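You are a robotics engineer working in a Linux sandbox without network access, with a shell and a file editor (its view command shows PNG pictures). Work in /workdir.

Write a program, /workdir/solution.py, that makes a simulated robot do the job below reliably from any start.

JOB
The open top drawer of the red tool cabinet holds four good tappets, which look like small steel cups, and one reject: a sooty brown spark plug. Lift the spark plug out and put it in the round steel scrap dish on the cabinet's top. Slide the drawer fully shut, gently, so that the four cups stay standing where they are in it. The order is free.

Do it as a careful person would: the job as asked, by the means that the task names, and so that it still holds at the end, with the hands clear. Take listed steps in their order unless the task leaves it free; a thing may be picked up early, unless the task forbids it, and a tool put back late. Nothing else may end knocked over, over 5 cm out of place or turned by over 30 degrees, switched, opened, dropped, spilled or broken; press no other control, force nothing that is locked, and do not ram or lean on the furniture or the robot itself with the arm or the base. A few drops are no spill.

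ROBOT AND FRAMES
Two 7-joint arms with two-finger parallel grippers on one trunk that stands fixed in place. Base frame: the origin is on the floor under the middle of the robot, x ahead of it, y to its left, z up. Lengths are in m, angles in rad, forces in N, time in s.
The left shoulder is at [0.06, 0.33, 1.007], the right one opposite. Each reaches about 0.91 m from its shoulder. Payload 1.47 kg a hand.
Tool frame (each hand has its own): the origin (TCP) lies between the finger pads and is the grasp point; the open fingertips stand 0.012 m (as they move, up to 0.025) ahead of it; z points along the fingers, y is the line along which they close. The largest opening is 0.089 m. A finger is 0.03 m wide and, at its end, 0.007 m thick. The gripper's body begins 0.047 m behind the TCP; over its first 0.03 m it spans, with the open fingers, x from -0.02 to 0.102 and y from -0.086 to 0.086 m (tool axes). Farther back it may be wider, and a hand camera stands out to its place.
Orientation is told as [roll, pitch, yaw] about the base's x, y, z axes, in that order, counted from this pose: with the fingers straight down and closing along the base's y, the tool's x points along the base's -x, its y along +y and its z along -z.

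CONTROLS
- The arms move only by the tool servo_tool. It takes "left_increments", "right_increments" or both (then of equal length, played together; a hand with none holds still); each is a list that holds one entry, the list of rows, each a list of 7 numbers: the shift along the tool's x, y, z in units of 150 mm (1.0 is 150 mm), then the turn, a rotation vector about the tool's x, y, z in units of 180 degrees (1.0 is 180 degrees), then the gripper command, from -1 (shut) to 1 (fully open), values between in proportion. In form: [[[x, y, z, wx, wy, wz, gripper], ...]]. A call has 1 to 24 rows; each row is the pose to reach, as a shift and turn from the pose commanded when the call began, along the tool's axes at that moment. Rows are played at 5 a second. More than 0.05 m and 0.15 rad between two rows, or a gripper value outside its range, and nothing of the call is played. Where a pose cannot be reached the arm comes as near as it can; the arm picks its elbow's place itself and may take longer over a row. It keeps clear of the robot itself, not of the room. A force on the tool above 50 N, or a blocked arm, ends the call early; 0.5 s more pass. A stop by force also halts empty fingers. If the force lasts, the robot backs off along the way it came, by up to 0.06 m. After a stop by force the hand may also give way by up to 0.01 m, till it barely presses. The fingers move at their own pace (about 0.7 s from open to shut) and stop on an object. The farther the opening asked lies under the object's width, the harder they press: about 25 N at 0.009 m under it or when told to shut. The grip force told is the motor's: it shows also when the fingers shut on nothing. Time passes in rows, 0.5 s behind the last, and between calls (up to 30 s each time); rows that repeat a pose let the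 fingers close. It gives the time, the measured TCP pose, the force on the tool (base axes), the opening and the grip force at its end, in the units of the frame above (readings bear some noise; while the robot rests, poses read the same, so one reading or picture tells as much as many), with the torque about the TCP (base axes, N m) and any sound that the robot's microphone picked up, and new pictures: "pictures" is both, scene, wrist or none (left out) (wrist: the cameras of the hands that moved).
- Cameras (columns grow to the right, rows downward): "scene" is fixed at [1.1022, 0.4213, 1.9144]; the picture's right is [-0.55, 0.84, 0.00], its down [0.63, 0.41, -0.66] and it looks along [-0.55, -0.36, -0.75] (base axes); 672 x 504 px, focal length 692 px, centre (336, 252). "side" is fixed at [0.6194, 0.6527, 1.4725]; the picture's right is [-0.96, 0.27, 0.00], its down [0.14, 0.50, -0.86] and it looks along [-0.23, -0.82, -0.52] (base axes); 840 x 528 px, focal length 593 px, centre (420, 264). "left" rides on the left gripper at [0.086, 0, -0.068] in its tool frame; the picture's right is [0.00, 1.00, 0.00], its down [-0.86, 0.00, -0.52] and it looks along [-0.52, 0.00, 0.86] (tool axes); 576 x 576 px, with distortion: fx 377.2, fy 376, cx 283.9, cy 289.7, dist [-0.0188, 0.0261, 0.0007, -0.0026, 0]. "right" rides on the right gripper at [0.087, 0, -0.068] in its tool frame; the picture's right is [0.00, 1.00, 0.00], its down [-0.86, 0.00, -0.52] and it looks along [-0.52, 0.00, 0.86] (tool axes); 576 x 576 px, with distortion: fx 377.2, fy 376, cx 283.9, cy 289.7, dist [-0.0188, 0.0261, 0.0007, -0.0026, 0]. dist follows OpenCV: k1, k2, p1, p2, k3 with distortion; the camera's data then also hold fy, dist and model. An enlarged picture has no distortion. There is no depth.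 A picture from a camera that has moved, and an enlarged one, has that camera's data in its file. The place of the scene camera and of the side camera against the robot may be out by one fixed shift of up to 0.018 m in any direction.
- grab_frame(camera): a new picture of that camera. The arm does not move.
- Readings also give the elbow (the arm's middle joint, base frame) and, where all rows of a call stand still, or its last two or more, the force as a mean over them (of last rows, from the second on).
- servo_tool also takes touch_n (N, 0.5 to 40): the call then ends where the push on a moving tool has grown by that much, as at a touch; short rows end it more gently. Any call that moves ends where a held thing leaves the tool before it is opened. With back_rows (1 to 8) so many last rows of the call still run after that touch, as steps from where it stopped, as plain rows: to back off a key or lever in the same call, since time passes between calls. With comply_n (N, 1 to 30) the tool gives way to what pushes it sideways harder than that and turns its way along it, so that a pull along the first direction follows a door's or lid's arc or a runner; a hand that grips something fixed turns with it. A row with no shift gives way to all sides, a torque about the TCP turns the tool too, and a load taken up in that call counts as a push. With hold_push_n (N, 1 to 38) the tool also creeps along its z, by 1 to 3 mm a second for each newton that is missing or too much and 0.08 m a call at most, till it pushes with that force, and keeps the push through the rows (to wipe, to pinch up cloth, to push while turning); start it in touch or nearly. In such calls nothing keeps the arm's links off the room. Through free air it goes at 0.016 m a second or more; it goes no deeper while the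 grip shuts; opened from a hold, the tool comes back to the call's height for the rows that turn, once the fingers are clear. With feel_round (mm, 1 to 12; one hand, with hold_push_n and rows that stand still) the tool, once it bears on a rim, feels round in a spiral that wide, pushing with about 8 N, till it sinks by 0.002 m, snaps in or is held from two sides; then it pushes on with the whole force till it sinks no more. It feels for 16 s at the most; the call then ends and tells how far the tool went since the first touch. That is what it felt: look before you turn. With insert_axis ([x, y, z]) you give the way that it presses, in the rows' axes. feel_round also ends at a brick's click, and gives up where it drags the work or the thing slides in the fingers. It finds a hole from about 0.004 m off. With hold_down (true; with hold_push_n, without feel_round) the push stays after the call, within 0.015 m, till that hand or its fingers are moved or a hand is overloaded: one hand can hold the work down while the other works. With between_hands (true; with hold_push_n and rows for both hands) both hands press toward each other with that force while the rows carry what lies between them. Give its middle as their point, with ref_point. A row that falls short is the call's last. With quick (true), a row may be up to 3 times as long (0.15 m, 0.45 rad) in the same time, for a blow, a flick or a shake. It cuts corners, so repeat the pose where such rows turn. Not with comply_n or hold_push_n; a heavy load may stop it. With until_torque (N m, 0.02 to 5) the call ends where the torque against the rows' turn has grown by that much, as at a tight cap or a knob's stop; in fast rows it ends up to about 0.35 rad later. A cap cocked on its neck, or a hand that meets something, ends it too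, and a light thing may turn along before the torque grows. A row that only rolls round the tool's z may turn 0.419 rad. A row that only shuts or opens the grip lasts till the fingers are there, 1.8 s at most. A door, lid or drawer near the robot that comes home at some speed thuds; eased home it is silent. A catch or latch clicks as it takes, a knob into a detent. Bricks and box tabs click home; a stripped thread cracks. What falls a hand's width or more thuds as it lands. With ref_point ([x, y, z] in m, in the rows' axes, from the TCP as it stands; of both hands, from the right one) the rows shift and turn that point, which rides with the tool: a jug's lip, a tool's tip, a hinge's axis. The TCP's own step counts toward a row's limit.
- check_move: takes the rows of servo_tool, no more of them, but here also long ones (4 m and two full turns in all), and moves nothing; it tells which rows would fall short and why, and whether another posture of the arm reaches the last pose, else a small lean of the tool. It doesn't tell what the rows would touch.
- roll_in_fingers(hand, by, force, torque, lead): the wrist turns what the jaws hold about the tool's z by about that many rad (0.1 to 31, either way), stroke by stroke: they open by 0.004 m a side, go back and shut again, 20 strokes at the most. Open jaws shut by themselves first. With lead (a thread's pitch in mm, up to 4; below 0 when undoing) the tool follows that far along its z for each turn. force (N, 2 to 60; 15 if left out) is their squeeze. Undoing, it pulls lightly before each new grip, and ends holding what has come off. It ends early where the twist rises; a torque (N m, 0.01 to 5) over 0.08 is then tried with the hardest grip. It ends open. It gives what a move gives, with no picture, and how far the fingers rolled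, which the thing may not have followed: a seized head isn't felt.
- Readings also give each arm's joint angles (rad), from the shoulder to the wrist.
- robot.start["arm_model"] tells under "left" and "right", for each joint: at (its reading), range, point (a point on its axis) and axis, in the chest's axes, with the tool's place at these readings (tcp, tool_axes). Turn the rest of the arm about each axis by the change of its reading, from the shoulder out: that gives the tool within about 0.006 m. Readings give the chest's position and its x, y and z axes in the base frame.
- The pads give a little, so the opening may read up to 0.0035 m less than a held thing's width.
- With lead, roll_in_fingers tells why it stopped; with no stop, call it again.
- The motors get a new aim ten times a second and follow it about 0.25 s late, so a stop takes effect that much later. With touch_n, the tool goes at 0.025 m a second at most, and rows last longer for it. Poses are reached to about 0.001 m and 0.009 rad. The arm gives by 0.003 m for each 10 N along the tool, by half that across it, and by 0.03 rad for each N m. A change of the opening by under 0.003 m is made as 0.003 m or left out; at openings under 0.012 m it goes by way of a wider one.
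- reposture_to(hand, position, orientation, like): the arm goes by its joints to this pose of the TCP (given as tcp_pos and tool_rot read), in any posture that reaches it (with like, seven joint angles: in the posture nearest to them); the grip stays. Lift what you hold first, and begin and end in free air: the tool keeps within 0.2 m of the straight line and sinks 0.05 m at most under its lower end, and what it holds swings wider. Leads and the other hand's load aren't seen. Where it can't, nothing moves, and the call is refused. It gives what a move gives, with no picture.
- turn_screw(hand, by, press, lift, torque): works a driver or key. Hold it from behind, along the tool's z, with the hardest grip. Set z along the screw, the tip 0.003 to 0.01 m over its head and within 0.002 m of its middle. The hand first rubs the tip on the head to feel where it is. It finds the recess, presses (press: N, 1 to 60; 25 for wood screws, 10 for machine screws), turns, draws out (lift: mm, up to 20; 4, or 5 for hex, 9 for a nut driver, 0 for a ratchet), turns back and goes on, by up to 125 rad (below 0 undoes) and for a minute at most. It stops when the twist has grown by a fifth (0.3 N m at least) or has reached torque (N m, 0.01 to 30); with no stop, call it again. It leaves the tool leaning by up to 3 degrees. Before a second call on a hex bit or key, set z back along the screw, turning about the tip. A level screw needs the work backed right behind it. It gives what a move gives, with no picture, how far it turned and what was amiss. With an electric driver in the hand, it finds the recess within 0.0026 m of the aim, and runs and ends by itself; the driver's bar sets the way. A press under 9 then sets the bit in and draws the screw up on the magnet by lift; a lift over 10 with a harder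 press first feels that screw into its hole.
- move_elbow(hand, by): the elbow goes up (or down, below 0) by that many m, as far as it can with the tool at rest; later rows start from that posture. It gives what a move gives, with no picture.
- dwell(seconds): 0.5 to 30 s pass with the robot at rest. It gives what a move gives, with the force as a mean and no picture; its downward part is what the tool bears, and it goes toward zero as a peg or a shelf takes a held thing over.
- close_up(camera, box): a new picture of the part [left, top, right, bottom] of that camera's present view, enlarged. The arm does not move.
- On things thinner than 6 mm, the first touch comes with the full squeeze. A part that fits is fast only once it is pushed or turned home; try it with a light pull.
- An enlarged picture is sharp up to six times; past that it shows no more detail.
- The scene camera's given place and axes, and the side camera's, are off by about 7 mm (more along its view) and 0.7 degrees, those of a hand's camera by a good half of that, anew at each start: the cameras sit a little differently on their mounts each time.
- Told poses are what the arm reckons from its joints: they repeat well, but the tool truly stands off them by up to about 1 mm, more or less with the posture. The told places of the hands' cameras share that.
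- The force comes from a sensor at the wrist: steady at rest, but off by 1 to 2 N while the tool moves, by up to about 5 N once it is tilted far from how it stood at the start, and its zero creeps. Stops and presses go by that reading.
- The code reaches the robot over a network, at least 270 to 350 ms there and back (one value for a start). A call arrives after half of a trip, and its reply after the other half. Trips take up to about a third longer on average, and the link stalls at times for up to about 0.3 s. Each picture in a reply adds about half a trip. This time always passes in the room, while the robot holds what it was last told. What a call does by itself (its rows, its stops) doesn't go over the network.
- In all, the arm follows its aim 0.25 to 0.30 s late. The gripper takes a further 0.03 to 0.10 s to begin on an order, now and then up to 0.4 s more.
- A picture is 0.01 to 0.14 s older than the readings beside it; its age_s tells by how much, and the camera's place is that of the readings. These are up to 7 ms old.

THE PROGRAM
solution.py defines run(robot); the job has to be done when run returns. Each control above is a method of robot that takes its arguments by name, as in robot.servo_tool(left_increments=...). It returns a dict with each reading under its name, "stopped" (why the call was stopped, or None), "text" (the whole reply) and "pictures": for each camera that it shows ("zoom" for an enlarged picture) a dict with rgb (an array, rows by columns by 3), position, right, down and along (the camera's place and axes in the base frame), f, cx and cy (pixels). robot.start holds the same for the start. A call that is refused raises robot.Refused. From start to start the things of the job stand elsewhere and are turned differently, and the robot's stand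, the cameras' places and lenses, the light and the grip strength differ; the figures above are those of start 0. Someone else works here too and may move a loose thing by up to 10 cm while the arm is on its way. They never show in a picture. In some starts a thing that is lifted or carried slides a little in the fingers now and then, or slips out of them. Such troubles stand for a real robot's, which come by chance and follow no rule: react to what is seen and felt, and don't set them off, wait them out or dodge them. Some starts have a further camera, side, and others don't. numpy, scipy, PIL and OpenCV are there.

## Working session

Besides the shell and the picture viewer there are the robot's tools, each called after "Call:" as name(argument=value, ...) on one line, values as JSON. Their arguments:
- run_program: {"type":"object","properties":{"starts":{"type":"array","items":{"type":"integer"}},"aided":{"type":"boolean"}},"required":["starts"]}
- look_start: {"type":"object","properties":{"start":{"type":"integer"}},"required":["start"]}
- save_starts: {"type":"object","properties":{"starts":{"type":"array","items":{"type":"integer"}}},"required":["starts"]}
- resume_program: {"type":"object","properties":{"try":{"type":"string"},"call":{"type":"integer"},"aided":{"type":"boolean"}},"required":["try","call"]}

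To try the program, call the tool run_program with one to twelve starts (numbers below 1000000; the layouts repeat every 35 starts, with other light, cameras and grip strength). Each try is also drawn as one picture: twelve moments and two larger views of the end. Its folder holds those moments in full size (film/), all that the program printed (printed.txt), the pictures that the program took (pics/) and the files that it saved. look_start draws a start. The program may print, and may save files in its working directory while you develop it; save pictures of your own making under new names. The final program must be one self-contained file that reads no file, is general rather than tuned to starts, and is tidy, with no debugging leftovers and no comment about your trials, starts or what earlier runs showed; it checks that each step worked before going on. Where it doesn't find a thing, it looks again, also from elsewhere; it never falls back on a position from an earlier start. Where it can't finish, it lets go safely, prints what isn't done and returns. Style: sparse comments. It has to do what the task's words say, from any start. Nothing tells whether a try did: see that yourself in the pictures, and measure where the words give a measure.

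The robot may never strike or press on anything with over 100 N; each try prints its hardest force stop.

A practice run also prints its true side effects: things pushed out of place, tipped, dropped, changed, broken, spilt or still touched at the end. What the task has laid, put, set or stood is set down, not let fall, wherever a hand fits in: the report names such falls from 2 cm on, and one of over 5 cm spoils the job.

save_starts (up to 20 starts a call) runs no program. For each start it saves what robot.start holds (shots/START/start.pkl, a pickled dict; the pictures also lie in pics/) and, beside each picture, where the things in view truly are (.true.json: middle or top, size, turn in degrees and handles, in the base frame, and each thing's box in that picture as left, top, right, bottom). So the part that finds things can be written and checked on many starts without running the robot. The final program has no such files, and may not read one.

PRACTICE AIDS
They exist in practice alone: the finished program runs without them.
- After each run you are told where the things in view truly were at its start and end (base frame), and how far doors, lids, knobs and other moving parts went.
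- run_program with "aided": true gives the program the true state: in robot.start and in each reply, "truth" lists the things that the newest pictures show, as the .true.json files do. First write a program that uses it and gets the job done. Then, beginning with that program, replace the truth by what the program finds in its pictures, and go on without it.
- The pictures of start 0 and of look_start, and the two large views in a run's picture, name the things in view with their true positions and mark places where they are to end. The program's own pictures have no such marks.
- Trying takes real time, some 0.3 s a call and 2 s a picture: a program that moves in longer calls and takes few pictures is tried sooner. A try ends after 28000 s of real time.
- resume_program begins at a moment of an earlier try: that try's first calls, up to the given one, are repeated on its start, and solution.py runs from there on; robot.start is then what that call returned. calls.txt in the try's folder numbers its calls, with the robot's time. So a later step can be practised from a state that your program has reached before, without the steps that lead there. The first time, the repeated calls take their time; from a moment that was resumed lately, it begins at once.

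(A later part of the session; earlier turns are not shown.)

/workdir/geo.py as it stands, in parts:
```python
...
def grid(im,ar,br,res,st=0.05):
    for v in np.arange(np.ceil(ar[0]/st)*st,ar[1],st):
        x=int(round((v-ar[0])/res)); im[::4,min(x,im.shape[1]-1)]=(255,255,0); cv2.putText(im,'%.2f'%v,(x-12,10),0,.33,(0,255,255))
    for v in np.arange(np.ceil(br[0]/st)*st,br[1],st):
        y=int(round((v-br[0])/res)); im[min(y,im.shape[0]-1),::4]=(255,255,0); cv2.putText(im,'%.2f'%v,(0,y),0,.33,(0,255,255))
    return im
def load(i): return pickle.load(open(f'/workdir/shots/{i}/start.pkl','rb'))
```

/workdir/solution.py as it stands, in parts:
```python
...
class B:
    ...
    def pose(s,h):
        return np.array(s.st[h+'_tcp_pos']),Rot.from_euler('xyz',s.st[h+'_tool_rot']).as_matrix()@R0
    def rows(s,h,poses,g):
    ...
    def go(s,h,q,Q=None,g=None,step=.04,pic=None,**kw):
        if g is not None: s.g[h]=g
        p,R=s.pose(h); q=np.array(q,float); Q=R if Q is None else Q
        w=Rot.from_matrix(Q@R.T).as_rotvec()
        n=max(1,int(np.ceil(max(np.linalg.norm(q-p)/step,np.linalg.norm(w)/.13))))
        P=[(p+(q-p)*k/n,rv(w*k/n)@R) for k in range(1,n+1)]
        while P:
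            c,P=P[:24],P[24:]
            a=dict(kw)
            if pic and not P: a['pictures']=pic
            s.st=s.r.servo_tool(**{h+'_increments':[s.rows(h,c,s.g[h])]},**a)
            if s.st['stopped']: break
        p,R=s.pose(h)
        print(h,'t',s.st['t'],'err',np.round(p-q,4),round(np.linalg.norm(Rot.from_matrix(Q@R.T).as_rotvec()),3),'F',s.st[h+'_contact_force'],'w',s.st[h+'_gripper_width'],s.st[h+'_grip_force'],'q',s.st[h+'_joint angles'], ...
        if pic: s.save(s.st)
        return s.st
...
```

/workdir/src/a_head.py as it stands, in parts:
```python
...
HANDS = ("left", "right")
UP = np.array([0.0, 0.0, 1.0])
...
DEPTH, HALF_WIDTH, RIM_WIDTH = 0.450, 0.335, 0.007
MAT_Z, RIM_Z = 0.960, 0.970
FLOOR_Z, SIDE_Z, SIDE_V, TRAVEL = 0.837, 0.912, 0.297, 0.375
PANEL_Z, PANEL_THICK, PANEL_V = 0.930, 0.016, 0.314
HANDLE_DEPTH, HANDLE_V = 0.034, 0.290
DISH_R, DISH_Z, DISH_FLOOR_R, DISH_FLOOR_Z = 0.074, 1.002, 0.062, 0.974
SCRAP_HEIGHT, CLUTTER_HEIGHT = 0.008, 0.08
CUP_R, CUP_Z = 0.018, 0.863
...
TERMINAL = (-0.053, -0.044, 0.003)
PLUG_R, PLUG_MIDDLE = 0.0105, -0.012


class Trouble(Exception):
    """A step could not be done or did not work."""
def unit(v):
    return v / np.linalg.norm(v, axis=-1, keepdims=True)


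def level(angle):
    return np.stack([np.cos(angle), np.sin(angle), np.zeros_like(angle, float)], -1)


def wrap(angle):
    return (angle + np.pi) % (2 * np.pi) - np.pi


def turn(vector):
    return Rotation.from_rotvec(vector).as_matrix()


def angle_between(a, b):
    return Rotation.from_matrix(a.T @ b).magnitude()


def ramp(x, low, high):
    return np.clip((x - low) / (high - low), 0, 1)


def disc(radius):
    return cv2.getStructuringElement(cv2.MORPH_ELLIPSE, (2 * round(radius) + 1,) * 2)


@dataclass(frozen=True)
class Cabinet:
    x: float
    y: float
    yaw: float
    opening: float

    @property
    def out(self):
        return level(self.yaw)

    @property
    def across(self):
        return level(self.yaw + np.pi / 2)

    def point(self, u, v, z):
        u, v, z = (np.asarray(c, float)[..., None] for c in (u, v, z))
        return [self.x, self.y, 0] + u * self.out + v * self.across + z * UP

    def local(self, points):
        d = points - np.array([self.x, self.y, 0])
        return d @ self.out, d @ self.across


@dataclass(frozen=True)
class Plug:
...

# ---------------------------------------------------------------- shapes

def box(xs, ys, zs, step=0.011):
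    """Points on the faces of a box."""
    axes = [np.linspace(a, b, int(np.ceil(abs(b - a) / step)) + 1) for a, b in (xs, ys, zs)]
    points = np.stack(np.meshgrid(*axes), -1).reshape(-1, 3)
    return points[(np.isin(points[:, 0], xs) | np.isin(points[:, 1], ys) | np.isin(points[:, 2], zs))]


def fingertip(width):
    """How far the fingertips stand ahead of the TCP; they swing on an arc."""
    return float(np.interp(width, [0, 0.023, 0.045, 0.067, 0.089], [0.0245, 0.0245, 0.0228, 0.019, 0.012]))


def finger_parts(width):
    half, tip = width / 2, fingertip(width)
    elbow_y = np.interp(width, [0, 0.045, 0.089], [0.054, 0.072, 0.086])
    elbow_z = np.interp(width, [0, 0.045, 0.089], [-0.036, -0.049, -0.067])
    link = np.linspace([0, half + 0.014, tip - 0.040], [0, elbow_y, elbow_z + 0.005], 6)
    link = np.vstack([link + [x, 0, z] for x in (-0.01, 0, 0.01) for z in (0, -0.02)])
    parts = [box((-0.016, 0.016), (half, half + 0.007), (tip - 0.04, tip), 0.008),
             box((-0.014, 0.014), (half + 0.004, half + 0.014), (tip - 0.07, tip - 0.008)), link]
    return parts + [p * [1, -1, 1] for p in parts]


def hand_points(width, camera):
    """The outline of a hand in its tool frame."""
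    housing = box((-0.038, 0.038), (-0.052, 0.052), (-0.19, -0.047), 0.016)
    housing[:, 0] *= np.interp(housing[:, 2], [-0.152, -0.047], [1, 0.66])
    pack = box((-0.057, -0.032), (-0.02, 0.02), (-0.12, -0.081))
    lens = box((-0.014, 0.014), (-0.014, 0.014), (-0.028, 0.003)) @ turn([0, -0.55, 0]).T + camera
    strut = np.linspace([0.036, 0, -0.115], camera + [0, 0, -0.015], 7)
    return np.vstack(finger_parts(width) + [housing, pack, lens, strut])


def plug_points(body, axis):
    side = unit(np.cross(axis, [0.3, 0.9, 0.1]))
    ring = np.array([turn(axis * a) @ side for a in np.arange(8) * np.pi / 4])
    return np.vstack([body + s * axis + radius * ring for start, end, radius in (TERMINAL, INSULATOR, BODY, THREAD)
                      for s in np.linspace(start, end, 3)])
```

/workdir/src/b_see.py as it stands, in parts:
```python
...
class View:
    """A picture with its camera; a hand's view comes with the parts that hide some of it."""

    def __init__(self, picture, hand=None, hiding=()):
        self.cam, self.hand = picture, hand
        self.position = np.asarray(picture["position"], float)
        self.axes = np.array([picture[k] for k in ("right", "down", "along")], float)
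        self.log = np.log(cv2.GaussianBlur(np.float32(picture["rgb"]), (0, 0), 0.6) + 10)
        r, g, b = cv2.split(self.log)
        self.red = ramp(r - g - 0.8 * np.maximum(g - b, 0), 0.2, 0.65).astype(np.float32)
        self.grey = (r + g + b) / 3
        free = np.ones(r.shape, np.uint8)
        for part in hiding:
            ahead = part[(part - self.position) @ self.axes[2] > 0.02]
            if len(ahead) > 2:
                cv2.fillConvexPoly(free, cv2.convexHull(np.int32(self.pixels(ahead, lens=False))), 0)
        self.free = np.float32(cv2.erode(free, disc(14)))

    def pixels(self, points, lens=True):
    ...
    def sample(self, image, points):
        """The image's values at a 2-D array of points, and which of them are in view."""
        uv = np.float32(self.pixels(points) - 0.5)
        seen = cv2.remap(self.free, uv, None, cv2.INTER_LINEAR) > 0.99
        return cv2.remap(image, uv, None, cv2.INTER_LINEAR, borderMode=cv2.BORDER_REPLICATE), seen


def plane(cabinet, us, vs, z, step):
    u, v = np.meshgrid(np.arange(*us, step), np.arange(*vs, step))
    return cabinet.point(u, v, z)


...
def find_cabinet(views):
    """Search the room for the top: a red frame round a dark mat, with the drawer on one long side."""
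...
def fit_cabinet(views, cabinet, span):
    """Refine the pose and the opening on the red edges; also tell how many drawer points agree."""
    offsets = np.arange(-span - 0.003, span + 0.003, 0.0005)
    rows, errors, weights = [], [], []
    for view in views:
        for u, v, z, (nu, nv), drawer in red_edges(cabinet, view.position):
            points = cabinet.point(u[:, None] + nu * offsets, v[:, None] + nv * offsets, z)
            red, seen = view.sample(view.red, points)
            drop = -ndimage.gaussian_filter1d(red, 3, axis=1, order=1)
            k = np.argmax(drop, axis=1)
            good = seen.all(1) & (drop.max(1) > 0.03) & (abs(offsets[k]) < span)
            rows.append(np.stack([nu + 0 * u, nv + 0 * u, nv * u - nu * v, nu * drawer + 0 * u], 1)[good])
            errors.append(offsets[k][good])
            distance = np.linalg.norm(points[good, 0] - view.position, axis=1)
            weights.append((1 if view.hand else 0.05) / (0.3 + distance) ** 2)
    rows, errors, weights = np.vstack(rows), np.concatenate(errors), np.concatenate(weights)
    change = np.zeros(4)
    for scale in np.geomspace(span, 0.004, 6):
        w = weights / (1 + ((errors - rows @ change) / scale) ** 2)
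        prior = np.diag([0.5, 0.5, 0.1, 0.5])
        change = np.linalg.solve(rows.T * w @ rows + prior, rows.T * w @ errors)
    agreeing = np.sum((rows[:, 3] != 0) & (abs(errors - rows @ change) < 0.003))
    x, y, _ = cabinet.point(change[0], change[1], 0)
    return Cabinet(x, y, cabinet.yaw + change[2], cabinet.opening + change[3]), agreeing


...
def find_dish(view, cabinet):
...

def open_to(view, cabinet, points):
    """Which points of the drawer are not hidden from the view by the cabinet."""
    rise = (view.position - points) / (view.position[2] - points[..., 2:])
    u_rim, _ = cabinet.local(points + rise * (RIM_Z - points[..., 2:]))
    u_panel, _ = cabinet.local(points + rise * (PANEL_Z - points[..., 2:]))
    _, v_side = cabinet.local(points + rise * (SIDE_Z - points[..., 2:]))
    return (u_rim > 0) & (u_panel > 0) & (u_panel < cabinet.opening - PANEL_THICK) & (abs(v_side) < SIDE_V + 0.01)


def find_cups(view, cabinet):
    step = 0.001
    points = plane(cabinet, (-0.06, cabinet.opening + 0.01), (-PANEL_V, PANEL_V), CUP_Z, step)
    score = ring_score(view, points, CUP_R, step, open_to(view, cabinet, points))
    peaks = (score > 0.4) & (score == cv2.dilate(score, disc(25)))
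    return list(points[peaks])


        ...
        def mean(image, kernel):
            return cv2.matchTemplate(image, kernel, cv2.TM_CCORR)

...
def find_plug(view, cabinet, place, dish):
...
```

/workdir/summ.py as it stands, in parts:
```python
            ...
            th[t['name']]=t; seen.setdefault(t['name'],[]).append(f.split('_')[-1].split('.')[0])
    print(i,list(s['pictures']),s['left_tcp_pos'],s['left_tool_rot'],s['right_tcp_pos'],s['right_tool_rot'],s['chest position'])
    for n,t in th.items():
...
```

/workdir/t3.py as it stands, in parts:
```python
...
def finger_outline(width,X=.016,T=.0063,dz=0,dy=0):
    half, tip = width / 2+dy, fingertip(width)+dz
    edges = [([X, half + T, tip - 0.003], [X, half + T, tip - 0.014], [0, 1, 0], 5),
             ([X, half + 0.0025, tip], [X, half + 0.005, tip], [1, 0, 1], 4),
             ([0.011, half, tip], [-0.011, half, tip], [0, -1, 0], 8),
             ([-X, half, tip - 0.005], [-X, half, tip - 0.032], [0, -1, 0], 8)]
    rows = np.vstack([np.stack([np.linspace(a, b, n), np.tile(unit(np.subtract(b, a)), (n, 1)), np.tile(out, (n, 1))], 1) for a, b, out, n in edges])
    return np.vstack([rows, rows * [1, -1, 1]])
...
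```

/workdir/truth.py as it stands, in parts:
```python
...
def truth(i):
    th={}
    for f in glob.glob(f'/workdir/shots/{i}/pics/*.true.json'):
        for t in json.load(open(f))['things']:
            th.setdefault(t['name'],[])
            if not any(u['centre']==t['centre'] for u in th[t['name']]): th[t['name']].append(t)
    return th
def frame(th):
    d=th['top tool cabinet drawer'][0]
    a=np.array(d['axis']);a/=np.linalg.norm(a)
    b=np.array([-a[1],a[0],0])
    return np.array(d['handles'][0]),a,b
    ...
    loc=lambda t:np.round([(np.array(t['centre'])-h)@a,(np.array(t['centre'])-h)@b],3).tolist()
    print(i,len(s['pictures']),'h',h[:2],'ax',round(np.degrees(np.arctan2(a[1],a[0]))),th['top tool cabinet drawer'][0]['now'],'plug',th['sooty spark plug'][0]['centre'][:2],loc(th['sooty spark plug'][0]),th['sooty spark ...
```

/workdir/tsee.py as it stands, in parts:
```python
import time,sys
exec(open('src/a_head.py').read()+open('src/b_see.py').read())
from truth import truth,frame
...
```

```bash
cd /workdir; python3 - <<'E'
s=open('src/a_head.py').read()
s=s.replace('''def hand_points(width, camera):''','''def finger_outline(width):
    """Points on the pads' outline as the hand camera sees it: (point, way along, way out) each."""
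    half, tip, side = width / 2 + 0.0006, fingertip(width), PAD_HALF
    edges = [([side, half + 0.007, tip - 0.004], [side, half + 0.007, tip - 0.012], [0, 1, 0], 5),
             ([side - 0.0005, half + 0.0025, tip - 0.0005], [side - 0.0005, half + 0.005, tip - 0.0005], [1, 0, 1], 4),
             ([0.011, half, tip], [-0.011, half, tip], [0, -1, 0], 8),
             ([-side, half, tip - 0.005], [-side, half, tip - 0.032], [0, -1, 0], 8)]
    rows = np.array([[point, unit(np.subtract(b, a)), out]
                     for a, b, out, count in edges for point in np.linspace(a, b, count)])
    return np.vstack([rows, rows * [1, -1, 1]])


def hand_points(width, camera):''')
s=s.replace("box((-0.016, 0.016), (half, half + 0.007)","box((-PAD_HALF, PAD_HALF), (half, half + 0.007)")
s=s.replace("PLUG_R, PLUG_MIDDLE = 0.0105, -0.012\n","PLUG_R, PLUG_MIDDLE, HEXAGON, HEXAGON_WIDTH = 0.0105, -0.012, -0.005, 0.024\n\nPAD_HALF, WIDE_OPEN = 0.0153, 0.089\n")
s=s.replace('''# ---------------------------------------------------------------- shapes
''','''@dataclass(frozen=True)
class Pose:
    p: np.ndarray
    R: np.ndarray

    def shifted(self, by):
        return Pose(self.p + by, self.R)

    def near(self, other, distance, angle):
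        return np.linalg.norm(self.p - other.p) < distance and angle_between(self.R, other.R) < angle


@dataclass(frozen=True)
class Grasp:
    """A pose for the hand, its opening on the way in, and where the plug then lies in the tool frame."""
    pose: Pose
    width: float
    body: np.ndarray
    axis: np.ndarray
    cost: float


# ---------------------------------------------------------------- shapes
''')
s=s.replace('''def angle_between''','''def upright(heading):
    """The tool pointing down with its x axis, the camera's side, at this heading."""
    return turn(np.multiply.outer(heading, UP)) @ np.diag([1.0, -1.0, -1.0])


def angle_between''')
s=s.replace('''def disc(radius)''','''def grid(*values):
    return np.array(list(itertools.product(*values)), float).T


def disc(radius)''')
open('src/a_head.py','w').write(s)

s=open('src/b_see.py').read()
s=s.replace('''    """A picture with its camera; a hand's view comes with the parts that hide some of it."""

    def __init__(self, picture, hand=None, hiding=()):
        self.cam, self.hand = picture, hand
''','''    """A picture with its camera; hand tells whose camera it is, if it is not a fixed one."""

    def __init__(self, picture, hand=None):
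        self.cam, self.hand = picture, hand
''')
s=s.replace('''        free = np.ones(r.shape, np.uint8)
        for part in hiding:
''','''        self.free = np.ones(r.shape, np.float32)

    def hide(self, parts):
        for part in parts:
''')
s=s.replace('''                cv2.fillConvexPoly(free, cv2.convexHull(np.int32(self.pixels(ahead, lens=False))), 0)
        self.free = np.float32(cv2.erode(free, disc(14)))
''','''                cv2.fillConvexPoly(self.free, cv2.convexHull(np.int32(self.pixels(ahead, lens=False))), 0)
        self.free = cv2.erode(self.free, disc(6))
''')
s=s.replace('''def plane(cabinet, us''','''class Mount:
    """How far a hand camera sits from its told place, measured on the outline of the fingers."""
    SHIFTS = grid(*[np.arange(-0.011, 0.0111, 0.001)] * 2, np.arange(-0.022, 0.0221, 0.002)).T
    FINE = grid(*[np.arange(-0.0012, 0.00121, 0.0003)] * 2, np.arange(-0.003, 0.0031, 0.0005)).T

    def __init__(self):
        self.shift, self.shots = np.zeros(3), []
        self.votes = -0.002 * np.sum((self.SHIFTS / [0.003, 0.003, 0.006]) ** 2, axis=1)

    def learn(self, view, pose, width):
        points, along, outward = np.moveaxis(finger_outline(width) @ pose.R.T, 1, 0)
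        points = points + pose.p - view.position
        here = view.pixels(view.position + points)
        normal = unit(view.pixels(view.position + points + 0.001 * along) - here)[:, ::-1] * [1, -1]
        normal *= np.sign(np.sum(normal * (view.pixels(view.position + points + 0.001 * outward) - here), 1))[:, None]
        self.shots.append((view, points, normal))
        self.votes += self.contrast(*self.shots[-1], self.SHIFTS, 2.5)
        shifts = self.SHIFTS[np.argmax(self.votes)] + self.FINE
        self.shift = shifts[np.argmax(sum(self.contrast(*shot, shifts, 1.2) for shot in self.shots))]

    @staticmethod
    def contrast(view, points, normal, shifts, blur):
        uv = np.float32(view.pixels(view.position + points - (shifts @ view.axes)[:, None]) - 0.5)
        gy, gx = np.gradient(cv2.GaussianBlur(view.log, (0, 0), blur) * blur, axis=(0, 1))
        rise = sum(cv2.remap(g, uv, None, cv2.INTER_LINEAR) * n[:, None] for g, n in zip((gx, gy), normal.T))
        rise = np.maximum(rise.max(-1), 0)
        return (rise / (rise + 0.08)).mean(1)


def plane(cabinet, us''')
s=s.replace("prior = np.diag([0.5, 0.5, 0.1, 0.5])","prior = np.diag([2, 2, 0.3, 2])")
s=s.replace('''def open_to(''','''def find_clutter(views, cabinet, dish):
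    """Points of the top that other things stand on."""
    points = plane(cabinet, (0.03 - DEPTH, -0.03), (0.03 - HALF_WIDTH, HALF_WIDTH - 0.03), MAT_Z + 0.035, 0.004)
    away = np.linalg.norm((points - dish)[..., :2], axis=-1) > DISH_R + 0.05
    covered, bare = np.zeros((2,) + away.shape)
    for view in views:
        colour, seen = view.sample(view.log, points)
        red, _ = view.sample(view.red, points)
        u, v = cabinet.local(points + (points - view.position) * 0.035 / (view.position[2] - points[..., 2:]))
        seen &= away & (abs(u + DEPTH / 2) < DEPTH / 2 - 0.03) & (abs(v) < HALF_WIDTH - 0.03)
        if seen.sum() > 300:
            odd = ((colour - np.percentile(colour[seen], 35, axis=0)).max(-1) > 0.5) & (red < 0.3) & seen
            odd = cv2.dilate(cv2.morphologyEx(np.uint8(odd), cv2.MORPH_OPEN, disc(1)), disc(5)) > 0
            covered += odd * (2 if view.hand else 1)
            bare += seen & ~odd
    return points[(covered >= 2) & (bare == 0)]


def open_to(''')
open('src/b_see.py','w').write(s)
E
cat > src/c_plan.py <<'E'
# ---------------------------------------------------------------- planning

SUPPORT = {"drawer": FLOOR_Z, "top": MAT_Z, "dish": DISH_FLOOR_Z}
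TIGHT, FAIR, ROOMY = 0.004, 0.008, 0.014


class Terrain:
    """The heights of all that a hand may meet, widened sideways by a margin."""
    STEP, CORNER = 0.002, np.array([-0.52, -0.46])

    def __init__(self, cabinet, dish, cups, clutter):
        self.cabinet = cabinet
        u, v = np.meshgrid(np.arange(self.CORNER[0], 0.5, self.STEP), np.arange(self.CORNER[1], 0.46, self.STEP))
        opening, side = cabinet.opening, abs(v)
        height = np.zeros(u.shape, np.float32)
        height[(u < HANDLE_DEPTH) & (side < HALF_WIDTH)] = FLOOR_Z
        height[(u < opening) & (side < PANEL_V)] = SIDE_Z
        height[(u < opening) & (side < SIDE_V)] = FLOOR_Z
        height[(u > opening - PANEL_THICK - 0.005) & (u < opening + HANDLE_DEPTH) & (side < PANEL_V)] = PANEL_Z
        height[(u < 0) & (side < HALF_WIDTH)] = RIM_Z
        height[(u < -RIM_WIDTH) & (u > RIM_WIDTH - DEPTH) & (side < HALF_WIDTH - RIM_WIDTH)] = MAT_Z
        height[u < -DEPTH] = 3  # the wall behind

        def distance(point):
            pu, pv = cabinet.local(point)
            return np.hypot(u - pu, v - pv)

        for cup in cups:
            height = np.maximum(height, CUP_Z * (distance(cup) < CUP_R + 0.001))
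        if len(clutter):
            height[self.cells(clutter)] = MAT_Z + CLUTTER_HEIGHT
        r = distance(dish)
        bowl = np.interp(r, [DISH_FLOOR_R + 0.002, DISH_R - 0.003], [DISH_FLOOR_Z + SCRAP_HEIGHT, DISH_Z])
        height = np.float32(np.where(r < DISH_R + 0.002, bowl, height))
        self.maps = {margin: cv2.dilate(height, disc(margin / self.STEP)) for margin in (TIGHT, FAIR, ROOMY)}

    def cells(self, points):
        u, v = self.cabinet.local(points)
        return (np.clip(np.rint((v - self.CORNER[1]) / self.STEP).astype(int), 0, 459),
                np.clip(np.rint((u - self.CORNER[0]) / self.STEP).astype(int), 0, 509))

    def gap(self, positions, rotations, points, margin):
        """How far each pose of the tool could sink before one of its points touches."""
        gaps = []
        for k in range(0, len(positions), 200):
            placed = positions[k:k + 200, None] + points @ np.swapaxes(rotations[k:k + 200], 1, 2)
            gaps.append((placed[..., 2] - self.maps[margin][self.cells(placed)]).min(1))
        return np.concatenate(gaps) if gaps else np.zeros(0)

    def clear(self, path, points, margin, gap=0.0):
        return self.gap(np.array([q.p for q in path]), np.array([q.R for q in path]), points, margin).min() > gap


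class Reach:
    """What one arm can reach. Twist is the camera side's heading, counted from away from the shoulder."""
    SPARE, TWIST, NEAR = 0.008, 2.9, 0.26

    def __init__(self, model, chest):
        joints, tcp, tool = (np.array(model[k]) for k in ("point", "tcp", "tool_axes"))
        self.shoulder = chest + joints[1]
        self.length = np.linalg.norm(joints[3] - joints[1]) + np.linalg.norm(joints[5] - joints[3])
        self.back = (tcp - joints[5]) @ tool[:, 2]
        self.aside = np.linalg.norm(np.cross(tcp - joints[5], tool[:, 2]))
        self.twist_sign = -np.sign(model["axis"][6] @ tool[:, 2])

    def bearing(self, p):
        return np.arctan2(p[..., 1] - self.shoulder[1], p[..., 0] - self.shoulder[0])

    def radius(self, p):
        return np.linalg.norm((p - self.shoulder)[..., :2], axis=-1)

    def slack(self, p, R):
        d = p - self.back * R[..., 2] - self.shoulder
        axial, radial = np.sum(d * R[..., 2], -1), np.linalg.norm(np.cross(d, R[..., 2]), axis=-1)
        return self.length - np.hypot(axial, radial - self.aside)

    def split(self, p, R):
        """The tool's tilt from straight down, as a rotation vector, and its twist."""
        axis = np.cross(-UP, R[..., 2])
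        sine = np.linalg.norm(axis, axis=-1, keepdims=True)
        tilt = axis * np.arctan2(sine, -R[..., 2, 2:]) / np.maximum(sine, 1e-9)
        flat = turn(-tilt) @ R
        return tilt, wrap(np.arctan2(flat[..., 1, 0], flat[..., 0, 0]) - self.bearing(p))

    def cost(self, p, R):
        slack, twist = self.slack(p, R), abs(self.split(p, R)[1])
        possible = (slack > self.SPARE) & (twist < np.pi - 0.02) & (self.radius(p) > self.NEAR)
        return np.where(possible, ramp(slack, 0.03, 0) + 2 * ramp(twist, self.TWIST - 0.2, np.pi), np.inf)

    def stretched(self, pose):
        """The pose with the fingers leaning outward as far as it takes to reach it."""
        leans = np.radians(np.arange(0, 70, 0.5))
        R = turn(np.outer(leans, level(self.bearing(pose.p) - np.pi / 2))) @ pose.R
        reached = self.slack(pose.p, R) >= self.SPARE - 0.002
        if not reached.any():
            raise Trouble("a place is out of reach")
        return Pose(pose.p, R[np.argmax(reached)])

    def path(self, start, goal, twist=None, fine=0.004):
        """Close poses along a straight line, turning the way round that the last joint allows."""
        (tilt0, twist0), (tilt1, twist1) = self.split(start.p, start.R), self.split(goal.p, goal.R)
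        if twist is not None:
            twist0 = twist + wrap(twist0 - twist)
        if abs(wrap(twist1 - twist0)) < 0.4 and abs(twist0 + wrap(twist1 - twist0)) < np.pi + 0.2:
            twist1 = twist0 + wrap(twist1 - twist0)
        angle = abs(twist1 - twist0) + np.linalg.norm(tilt1 - tilt0)
        poses = []
        for k in np.linspace(0, 1, 2 + int(max(np.linalg.norm(goal.p - start.p), angle / 5) / fine)):
            p = start.p + k * (goal.p - start.p)
            least = min(self.NEAR, self.radius(start.p), self.radius(goal.p))
            p = p + level(self.bearing(p)) * max(0, least - self.radius(p))
            R = turn(tilt0 + k * (tilt1 - tilt0)) @ upright(self.bearing(p) + twist0 + k * (twist1 - twist0))
            poses.append(self.stretched(Pose(p, R)))
        return poses


def plan_grasps(arm, terrain, plug):
    """Ways to take the plug across its axis, the best first."""
    flip, skew, lean, roll, offset, width = grid(
        (0, np.pi), np.radians([0, -12, 12, -24, 24]), np.radians(np.arange(-24, 25, 4)),
        np.radians(np.arange(-12, 13, 4)), (0, -0.005, 0.005, -0.009, 0.009, -0.022, 0.024), (0.044, 0.034))
    heading = np.arctan2(plug.axis[1], plug.axis[0]) + flip + skew
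    R = upright(heading) @ Rotation.from_euler("YX", np.stack([lean, roll], 1)).as_matrix()
    tip = fingertip(HEXAGON_WIDTH)
    corner = PAD_HALF * abs(R[:, 2, 0]) + (width / 2 + 0.007) * abs(R[:, 2, 1]) - tip * R[:, 2, 2]
    depth = (PLUG_R - 0.001 - corner - offset * R[:, 2, 0]) / R[:, 2, 2]
    held = np.stack([offset, 0 * offset, depth], 1)
    hexagon = plug.body + HEXAGON * plug.axis
    hexagon[2] = SUPPORT[plug.place] + PLUG_R
    p = hexagon - np.einsum("nij,nj->ni", R, held)
    thin = abs(offset) > PAD_HALF
    bite = tip - depth + np.where(thin, abs(offset * R[:, 2, 0]) * np.sign(offset * R[:, 2, 0]), 0)
    cost = ((0.0095 - np.minimum(bite, 0.0095)) / 0.002 + (offset / 0.009) ** 2 * np.where(thin, 0.7, 0.8)
            + abs(skew) * 8 + 0.7 * (width < 0.04) + arm.reach.cost(p, R))
    cost[bite < 0.0045] = np.inf
    grasps, counts = [], {}
    order = np.argsort(cost)[:min(3000, np.isfinite(cost).sum())]
    for opening in np.unique(width):
        chosen, points = order[width[order] == opening], arm.points(opening)
        for margin, price in ((TIGHT, np.inf), (FAIR, 2.5), (ROOMY, 1)):
            chosen = chosen[np.isfinite(cost[chosen])]
            cost[chosen[terrain.gap(p[chosen], R[chosen], points, margin) < 0]] += price
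    for k in order[np.argsort(cost[order])]:
        kind = (flip[k], round(lean[k] / np.radians(8)), np.sign(roll[k]))
        if not np.isfinite(cost[k]) or len(grasps) == 8:
            break
        counts[kind] = counts.get(kind, 0) + 1
        if kind in (g[0] for g in grasps) or counts[kind] > 4:
            continue
        axis = np.array([R[k, :, 0] @ plug.axis, 0, R[k, :, 2] @ plug.axis])
        grasp = Grasp(Pose(p[k], R[k]), width[k], held[k] - HEXAGON * unit(axis), unit(axis), cost[k])
        if can_lift(arm, terrain, grasp):
            grasps.append((kind, grasp))
    return [grasp for _, grasp in grasps]


def can_lift(arm, terrain, grasp):
    top = grasp.pose.shifted(UP * (DISH_Z + 0.04 - grasp.pose.p[2]))
    try:
        path = arm.reach.path(grasp.pose, top, fine=0.012)
    except Trouble:
        return False
    return terrain.clear(path, np.vstack([arm.points(grasp.width), plug_points(grasp.body, grasp.axis)]), TIGHT, -0.001)


def plan_release(arm, terrain, grasp, spots, support):
    """The pose that lays the plug lowest at one of the spots (point, cost): (cost, pose), or None."""
    twist, outward, sideways = grid(np.radians(np.arange(-165, 166, 15)), np.radians(np.arange(-8, 57, 4)),
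                                    np.radians(np.arange(-16, 17, 4)))
    points = np.vstack([arm.points(HEXAGON_WIDTH + 0.014), plug_points(grasp.body, grasp.axis)])
    middle = grasp.body + PLUG_MIDDLE * grasp.axis
    best = None
    for spot, price in spots:
        bearing = arm.reach.bearing(spot)
        tilt = np.outer(outward, level(bearing - np.pi / 2)) + np.outer(sideways, level(bearing))
        R = turn(tilt) @ upright(bearing + twist)
        p = np.append(spot[:2], support + PLUG_R + 0.01) - R @ middle
        slope = abs((R @ grasp.axis)[:, 2])
        swing = abs(twist - arm.reach.split(grasp.pose.p, grasp.pose.R)[1])
        cost = price + 0.25 * swing + np.linalg.norm(tilt, axis=1) + 2 * slope
        guess = cost + arm.reach.cost(p, R) + 8 * slope
        k = np.argsort(guess)[:min(300, np.sum(np.isfinite(guess)))]
        if not len(k):
            continue
        p, R, cost = p[k], R[k], cost[k]
        p[:, 2] += 0.0015 - terrain.gap(p, R, points, FAIR)
        fall = (p + R @ middle)[:, 2] - support - PLUG_R
        cost = np.where(fall < 0.035, cost + fall / 0.004 + 2 * (fall > 0.018) + arm.reach.cost(p, R), np.inf)
        k = np.argmin(cost)
        if np.isfinite(cost[k]) and (best is None or cost[k] < best[0]):
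            best = cost[k], Pose(p[k], R[k])
    return best


def plan_stroke(arm, before, after):
    """Where the shut fingers meet the drawer to slide it from one terrain to the other: (cost, pose), or None."""
    cabinet = before.cabinet
    way = np.sign(after.cabinet.opening - cabinet.opening)
    stroke = (after.cabinet.opening - cabinet.opening) * cabinet.out
    v, skew, lean, roll = grid(np.arange(-0.2, 0.21, 0.05), np.radians([0, -20, 20, -40, 40]),
                               np.radians([0, 10, 20, 30]) * (way < 0), np.radians([0, -15, 15, -30, 30]))
    R = turn(np.outer(lean, cabinet.across) + np.outer(roll, cabinet.out)) @ upright(cabinet.yaw + skew)
    pads = np.vstack(finger_parts(0)[::3]) @ np.swapaxes(R, 1, 2)
    z = PANEL_Z - 0.021 - pads[..., 2].min(1)
    lead = np.where(pads[..., 2] + z[:, None] < PANEL_Z, way * pads @ cabinet.out, -1).max(1)
    face = cabinet.opening + (HANDLE_DEPTH if way < 0 else -PANEL_THICK - 0.005)
    p = cabinet.point(face - way * lead, v, z)
    off = -way * (FAIR + 0.006) * cabinet.out
    cost = (5 * abs(v) + 2 * abs(skew) + 3 * abs(roll) + 2 * abs(lean - np.radians(10))
            + arm.reach.cost(p + 2 * off, R) + arm.reach.cost(p + stroke - off, R))
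    for terrain, at in ((before, p + off), (before, p + 2 * off), (after, p + stroke + off)):
        cost[terrain.gap(at, R, arm.points(0), FAIR) < 0.004] = np.inf
    k = np.argmin(cost)
    return (cost[k], Pose(p[k], R[k])) if np.isfinite(cost[k]) else None


E
cat > src/d_act.py <<'E'
# ---------------------------------------------------------------- moving

class Arm:
    def __init__(self, robot, name, readings):
        self.robot, self.name, self.readings = robot, name, readings
        self.reach = Reach(robot.start["arm_model"][name], np.array(robot.start["chest position"]))
        self.mount, self.opening, self.grasp = Mount(), WIDE_OPEN, None
        self.camera = self.pose.R.T @ (robot.start["pictures"][name]["position"] - self.pose.p)

    def read(self, key):
        return np.array(self.readings[f"{self.name}_{key}"])

    @property
    def pose(self):
        return Pose(self.read("tcp_pos"), Rotation.from_euler("xyz", self.read("tool_rot")).as_matrix() @ upright(np.pi))

    @property
    def width(self):
        return float(self.read("gripper_width"))

    @property
    def twist(self):
        return self.reach.twist_sign * self.read("joint angles")[6]

    def holds(self):
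        return self.grasp is not None and 0.006 < self.width < 0.03 and self.read("grip_force") > 5

    def points(self, width=None):
        if width is not None:
            return hand_points(width, self.camera)
        plug = [plug_points(self.grasp.body, self.grasp.axis)] if self.holds() else []
        return np.vstack([hand_points(self.width, self.camera)] + plug)

    def view(self, picture):
        pose, view = self.pose, View(picture, self.name)
        if self.width > 0.06 and len(self.mount.shots) < 4:
            self.mount.learn(View(picture), pose, self.width)
        view.position = view.position + self.mount.shift @ view.axes
        parts = finger_parts(self.width) + ([plug_points(self.grasp.body, self.grasp.axis)] if self.holds() else [])
        view.hide([pose.p + part @ pose.R.T for part in parts])
        return view

    def rows(self, poses):
        here, grip = self.pose, min(1.0, 2 * self.opening / WIDE_OPEN - 1)
        rows = [[*(here.R.T @ (q.p - here.p) / 0.15), *(Rotation.from_matrix(here.R.T @ q.R).as_rotvec() / np.pi), grip]
                for q in poses]
        return {f"{self.name}_increments": [np.array(rows, float).tolist()]}

    def play(self, poses, **options):
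        reply = self.robot.servo_tool(**self.rows(poses), **options)
        self.readings.update(reply)
        return reply["stopped"]

    def grip(self, width):
        self.opening = width
        self.play([self.pose] * 4)

    def follow(self, path, step, touch=None):
        """Go along a path in rows of at most this step; tell why it was stopped, if it was."""
        poses, last = [], self.pose
        for q, after in zip(path, path[1:] + [None]):
            if after is None or not after.near(last, step, min(0.12, 8 * step)):
                poses.append(q)
                last = q
        for chunk in np.array_split(poses, -(-len(poses) // 24)):
            if "fall short" in self.robot.check_move(**self.rows(chunk))["text"]:
                raise Trouble(f"the {self.name} arm cannot follow a path")
            stopped = self.play(chunk, **({"touch_n": touch} if touch else {}))
            if stopped:
                return stopped
        if not self.pose.near(path[-1], 0.002, 0.015) and self.pose.near(path[-1], 0.03, 0.12):
            return self.play(path[-1:], **({"touch_n": touch} if touch else {}))
        return None

    def move(self, goal, step=0.03, touch=None):
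        path = self.reach.path(self.pose, goal, self.twist, min(0.004, step / 2))
        stopped = self.follow(path, step, touch)
        if stopped or not self.pose.near(path[-1], 0.005, 0.04):
            raise Trouble(f"the {self.name} hand did not get there: {stopped or 'it fell short'}")

    def ease(self, goal):
        """A slow move that ends at a touch."""
        self.move(goal, 0.012, touch=8)

    def travel(self, goal, terrain, gap=0.03):
        """Up, across as low as the gap allows, and down."""
        start, points = self.pose, self.points()
        for z in np.arange(max(start.p[2], goal.p[2]), 1.35, 0.004):
            ends = [self.reach.stretched(q.shifted(UP * (z - q.p[2]))) for q in (start, goal)]
            if (terrain.clear(ends, points, ROOMY, gap)
                    and terrain.clear(self.reach.path(*ends, self.twist, 0.012), points, ROOMY, gap)):
                break
        else:
            raise Trouble("there is no free way")
        if z > start.p[2] + 0.001:
            self.ease(ends[0]) if start.p[2] < DISH_Z + 0.05 else self.move(ends[0])
        self.move(ends[1], 0.02 if self.holds() else 0.03)
        if z > goal.p[2] + 0.001:
            self.ease(goal) if goal.p[2] < DISH_Z + 0.05 else self.move(goal)


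# ---------------------------------------------------------------- the job

class Job:
    def __init__(self, robot):
        self.robot, self.readings = robot, dict(robot.start)
        self.arms = [Arm(robot, name, self.readings) for name in HANDS]
        self.fixed = [name for name in robot.start["pictures"] if name not in HANDS]
        self.cabinet = self.dish = None
        self.cups, self.clutter = [], np.zeros((0, 3))
        self.mishaps = {name: 0 for name in HANDS}

    def terrain(self, opening=None, spare=None):
        cabinet = self.cabinet if opening is None else replace(self.cabinet, opening=opening)
        cups = [cup + (cabinet.opening - self.cabinet.opening) * cabinet.out for cup in self.cups]
        clutter = self.clutter
        for point, radius in [(self.dish, DISH_R + 0.02)] + ([(spare.middle, 0.05)] if spare else []):
            clutter = clutter[np.linalg.norm((clutter - point)[:, :2], axis=1) > radius]
        return Terrain(cabinet, self.dish, cups, clutter)

    def picture(self, camera):
        reply = self.robot.grab_frame(camera=camera)
        self.readings.update(reply)
        return reply["pictures"][camera]

    def look(self, arm):
        """A hand's new view; it also corrects the cabinet's place and the cups'."""
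        view = arm.view(self.picture(arm.name))
        if self.cabinet:
            for span in (0.014, 0.007):
                self.cabinet, _ = fit_cabinet([view], self.cabinet, span)
            self.note_cups(view)
        return view

    def look_round(self):
        return [self.look(arm) for arm in self.arms] + [View(self.picture(name)) for name in self.fixed]

    def note_cups(self, view):
        if self.cabinet.opening > 0.05:
            cups = find_cups(view, self.cabinet)
            self.cups = cups + [old for old in self.cups if all(np.linalg.norm(old - new) > 0.03 for new in cups)]

    def note_dish(self, views):
        found = [(*find_dish(view, self.cabinet), view) for view in views]
        found = [(score + 0.15 * bool(view.hand), point) for point, score, view in found if score > 0.55]
        if found:
            self.dish = max(found, key=lambda f: f[0])[1]
        return bool(found)

    def note_plug(self, views, places=("drawer", "top", "dish")):
        found = [(find_plug(view, self.cabinet, place, self.dish), view) for view in views for place in places]
        found = [(plug.score + 0.15 * bool(view.hand), plug) for plug, view in found if plug and plug.score > 0.42]
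        return max(found, key=lambda f: f[0])[1] if found else None

    def survey(self):
        """Find the cabinet and the dish, looking from further places where that is needed."""
        views = [arm.view(self.robot.start["pictures"][arm.name]) for arm in self.arms]
        views += [View(self.robot.start["pictures"][name]) for name in self.fixed]
        self.cabinet = find_cabinet(views)
        for arm, bearing in itertools.product(self.arms, (0, 0.7)):
            if self.cabinet:
                break
            side = np.sign(arm.reach.shoulder[1])
            p = arm.reach.shoulder + 0.36 * level(side * bearing) + 0.27 * UP
            arm.move(Pose(p, upright(side * bearing + np.clip(arm.twist, -2.7, 2.7))))
            views += [self.look(arm), View(self.picture("scene"))]
            self.cabinet = find_cabinet(views)
        if not self.cabinet:
            raise Trouble("the cabinet was not found")
        for view in views:
            if view.hand:
                self.note_cups(view)
        if not self.note_dish(views):
            self.dish = self.cabinet.point(-DEPTH / 2, 0, DISH_Z)
            self.search_dish()
        self.clutter = find_clutter(views, self.cabinet, self.dish)

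    def make_way(self, arm):
        """Send the other hand to its own side."""
        self.park(next(other for other in self.arms if other is not arm))

    def park(self, arm):
        bearing = 0.45 * np.sign(arm.reach.shoulder[1])
        p = arm.reach.shoulder + 0.32 * level(bearing) + 0.23 * UP
        if np.linalg.norm(arm.pose.p - p) > 0.02:
            arm.travel(Pose(p, upright(bearing + np.clip(arm.twist, -2.6, 2.6))), self.terrain())

    def peer(self, point, arm=None):
        """Bring a hand's camera over a point and look."""
        arm = arm or min(self.arms, key=lambda a: a.reach.radius(point))
        self.make_way(arm)
        bearing = arm.reach.bearing(point)
        radius = np.clip(arm.reach.radius(point) - 0.04, 0.3, 0.62)
        p = np.append((arm.reach.shoulder + radius * level(bearing))[:2], 1.14)
        twist = np.clip(wrap(self.cabinet.yaw - bearing), -2.7, 2.7)
        arm.travel(Pose(p, upright(bearing + twist)), self.terrain(), 0.05)
        if not arm.holds() and arm.width < 0.08:
            arm.grip(WIDE_OPEN)
        return self.look(arm)

    def search_dish(self, arm=None):
        if self.note_dish([View(self.picture(name)) for name in self.fixed]):
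            return
        for point in [self.dish] + [self.cabinet.point(-0.15, v, MAT_Z) for v in (0, 0.2, -0.2)]:
            if self.note_dish([self.peer(point, arm)]):
                return
        raise Trouble("the dish was not found")

    def search_plug(self):
        views = self.look_round()
        self.note_dish(views)
        plug = self.note_plug(views)
        spots = [(self.cabinet.opening / 2, v) for v in (0, 0.2, -0.2)] + [(-0.18, v) for v in (0.17, -0.17)]
        for point in [self.dish] + [self.cabinet.point(u, v, FLOOR_Z) for u, v in spots]:
            if plug:
                break
            view = self.peer(point)
            self.note_dish([view])
            plug = self.note_plug([view])
        if not plug:
            raise Trouble("the spark plug was not found")
        return plug

    def dish_spots(self, arm):
        inward = -level(arm.reach.bearing(self.dish))
        return [(self.dish + d * inward, price) for d, price in ((0, 0), (0.008, 0.5), (0.016, 1.5))]

    def mat_spots(self, arm):
        """Free places on the top, those best that lie near the other arm."""
        other = next(other for other in self.arms if other is not arm)
        spots = self.cabinet.point(*grid((-0.07, -0.15), np.arange(-0.24, 0.25, 0.06)), MAT_Z)
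        spots = spots[np.linalg.norm((spots - self.dish)[:, :2], axis=1) > DISH_R + 0.07]
        return [(spot, 30 * max(0, other.reach.radius(spot) - 0.6)) for spot in spots]

    def choose_grasp(self, plug, arms):
        """The arm and grasp that serve best for both taking and laying; (None, None) if there is none."""
        terrain, best = self.terrain(spare=plug), (np.inf, None, None)
        for arm in arms:
            for grasp in plan_grasps(arm, terrain, plug):
                cost = grasp.cost + self.mishaps[arm.name]
                if cost + 2 < best[0]:
                    release = plan_release(arm, terrain, grasp, self.dish_spots(arm), DISH_FLOOR_Z)
                    cost += release[0] if release else 16 + 30 * (plug.place == "top")
                    if cost < best[0]:
                        best = cost, arm, grasp
        return best[1:]

    def pick(self, plug):
        """Close in on the plug, looking anew at each stop, and grip it. False if it must be sought again."""
        arm = grasp = None
        for _ in range(8):
            if grasp is None:
                arm, grasp = self.choose_grasp(plug, self.arms)
                if grasp is None:
                    self.make_room(plug)
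                    return False
            self.make_way(arm)
            above = grasp.pose.shifted(UP * (DISH_Z + 0.06 - grasp.pose.p[2]))
            close = grasp.pose.shifted(UP * 0.035)
            if arm.pose.near(close, 0.012, 0.12):
                break
            if arm.pose.near(arm.reach.stretched(above), 0.025, 0.25):
                arm.grip(grasp.width)
                arm.move(above)
                arm.ease(close)
            else:
                arm.travel(above, self.terrain(spare=plug))
                if arm.width < 0.08:
                    arm.grip(WIDE_OPEN)
            view = self.look(arm)
            seen = self.note_plug([view], [plug.place])
            if seen is None:
                self.rise(arm)
                self.park(arm)
                return False
            moved = np.linalg.norm((seen.body - plug.body)[:2])
            if moved < 0.004 and seen.axis @ plug.axis > 0.995 and arm.width < 0.06:
                grasp = replace(grasp, pose=grasp.pose.shifted(seen.body - plug.body))
            else:
                grasp = self.choose_grasp(seen, [arm])[1] if moved < 0.03 else None
            plug = seen
        else:
            raise Trouble("the hand did not get to the spark plug")
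        if abs(arm.width - grasp.width) > 0.004:
            arm.grip(grasp.width)
        arm.ease(close)
        arm.move(grasp.pose, 0.005, touch=8)
        arm.grasp = grasp
        arm.grip(0)
        if not arm.holds():
            arm.grasp = None
            arm.grip(grasp.width)
            raise Trouble("the fingers missed the spark plug")
        return True

    def make_room(self, plug):
        """Draw the drawer further out where the plug lies too near the cabinet for the hand."""
        wanted = min(TRAVEL - 0.01, self.cabinet.opening + max(0.04, 0.11 - self.cabinet.local(plug.middle)[0]))
        for arm in self.arms:
            u, v = self.cabinet.local(arm.reach.shoulder)
            if abs(v) < PANEL_V + 0.08:
                wanted = min(wanted, u - HANDLE_DEPTH - 0.08)
        if plug.place != "drawer" or wanted < self.cabinet.opening + 0.02:
            raise Trouble("no grasp fits the spark plug")
        self.slide(wanted)

    def deliver(self, arm):
        """Lay the held plug in the dish, or on the top for the other arm if this one cannot reach."""
        for _ in range(5):
            terrain = self.terrain()
            release = plan_release(arm, terrain, arm.grasp, self.dish_spots(arm), DISH_FLOOR_Z)
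            if release is None:
                return self.lay_on_top(arm)
            pose, dish = release[1], self.dish
            lift = 0.012 + DISH_Z - DISH_FLOOR_Z - SCRAP_HEIGHT
            self.carry(arm, pose.shifted(UP * lift), terrain)
            if not self.note_dish([self.look(arm)]):
                self.search_dish(arm)
            elif np.linalg.norm(self.dish - dish) < 0.005:
                return self.let_go(arm, pose.shifted(self.dish - dish))
        raise Trouble("the hand did not get over the dish")

    def lay_on_top(self, arm):
        terrain = self.terrain()
        release = plan_release(arm, terrain, arm.grasp, self.mat_spots(arm), MAT_Z)
        if release is None:
            raise Trouble("there is no place to lay the spark plug")
        self.carry(arm, release[1].shifted(UP * 0.03), terrain)
        self.let_go(arm, release[1])

    def carry(self, arm, goal, terrain):
        arm.travel(goal, terrain, 0.011)
        if not arm.holds():
            raise Trouble("the spark plug slipped out of the fingers")

    def let_go(self, arm, pose):
        start = arm.pose
        stopped = arm.follow(arm.reach.path(start, pose, arm.twist, 0.001), 0.003, touch=3)
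        if stopped and arm.holds() and arm.pose.p[2] > pose.p[2] + 0.014:
            arm.ease(start)
            raise Trouble("something is in the way of laying the spark plug down")
        arm.grip(max(arm.width, 0.01) + 0.012)
        arm.grasp = None
        self.rise(arm)

    def rise(self, arm):
        if arm.pose.p[2] < DISH_Z + 0.055:
            arm.ease(arm.pose.shifted(UP * (DISH_Z + 0.06 - arm.pose.p[2])))
        if not arm.holds():
            arm.grasp = None
            arm.grip(WIDE_OPEN)

    def scrap_plug(self):
        for _ in range(10):
            try:
                if not any(arm.holds() for arm in self.arms):
                    plug = self.search_plug()
                    if plug.place == "dish":
                        return
                    if not self.pick(plug):
                        continue
                self.deliver(next(arm for arm in self.arms if arm.holds()))
            except Trouble as trouble:
                print("trying again:", trouble)
                for arm in self.arms:
                    self.rise(arm)
        raise Trouble("all tries failed")

    def slide(self, opening):
        """Slide the drawer with the shut fingers, slowly. Shutting goes on until the drawer bears on its stop."""
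        cabinet = self.cabinet
        way = np.sign(opening - cabinet.opening) * cabinet.out
        before, after = self.terrain(), self.terrain(opening)
        plans = [(plan[0], arm, plan[1]) for arm in self.arms if (plan := plan_stroke(arm, before, after))]
        if not plans:
            raise Trouble("no hand reaches the drawer")
        _, arm, contact = min(plans, key=lambda plan: plan[0])
        self.make_way(arm)
        arm.travel(contact.shifted(0.12 * UP - 0.028 * way), before)
        self.look(arm)
        contact = contact.shifted(self.cabinet.point(self.cabinet.opening, 0, 0) - cabinet.point(cabinet.opening, 0, 0))
        way, length = np.sign(opening - cabinet.opening) * self.cabinet.out, abs(opening - self.cabinet.opening)
        arm.grip(0)
        arm.ease(contact.shifted(-0.028 * way))
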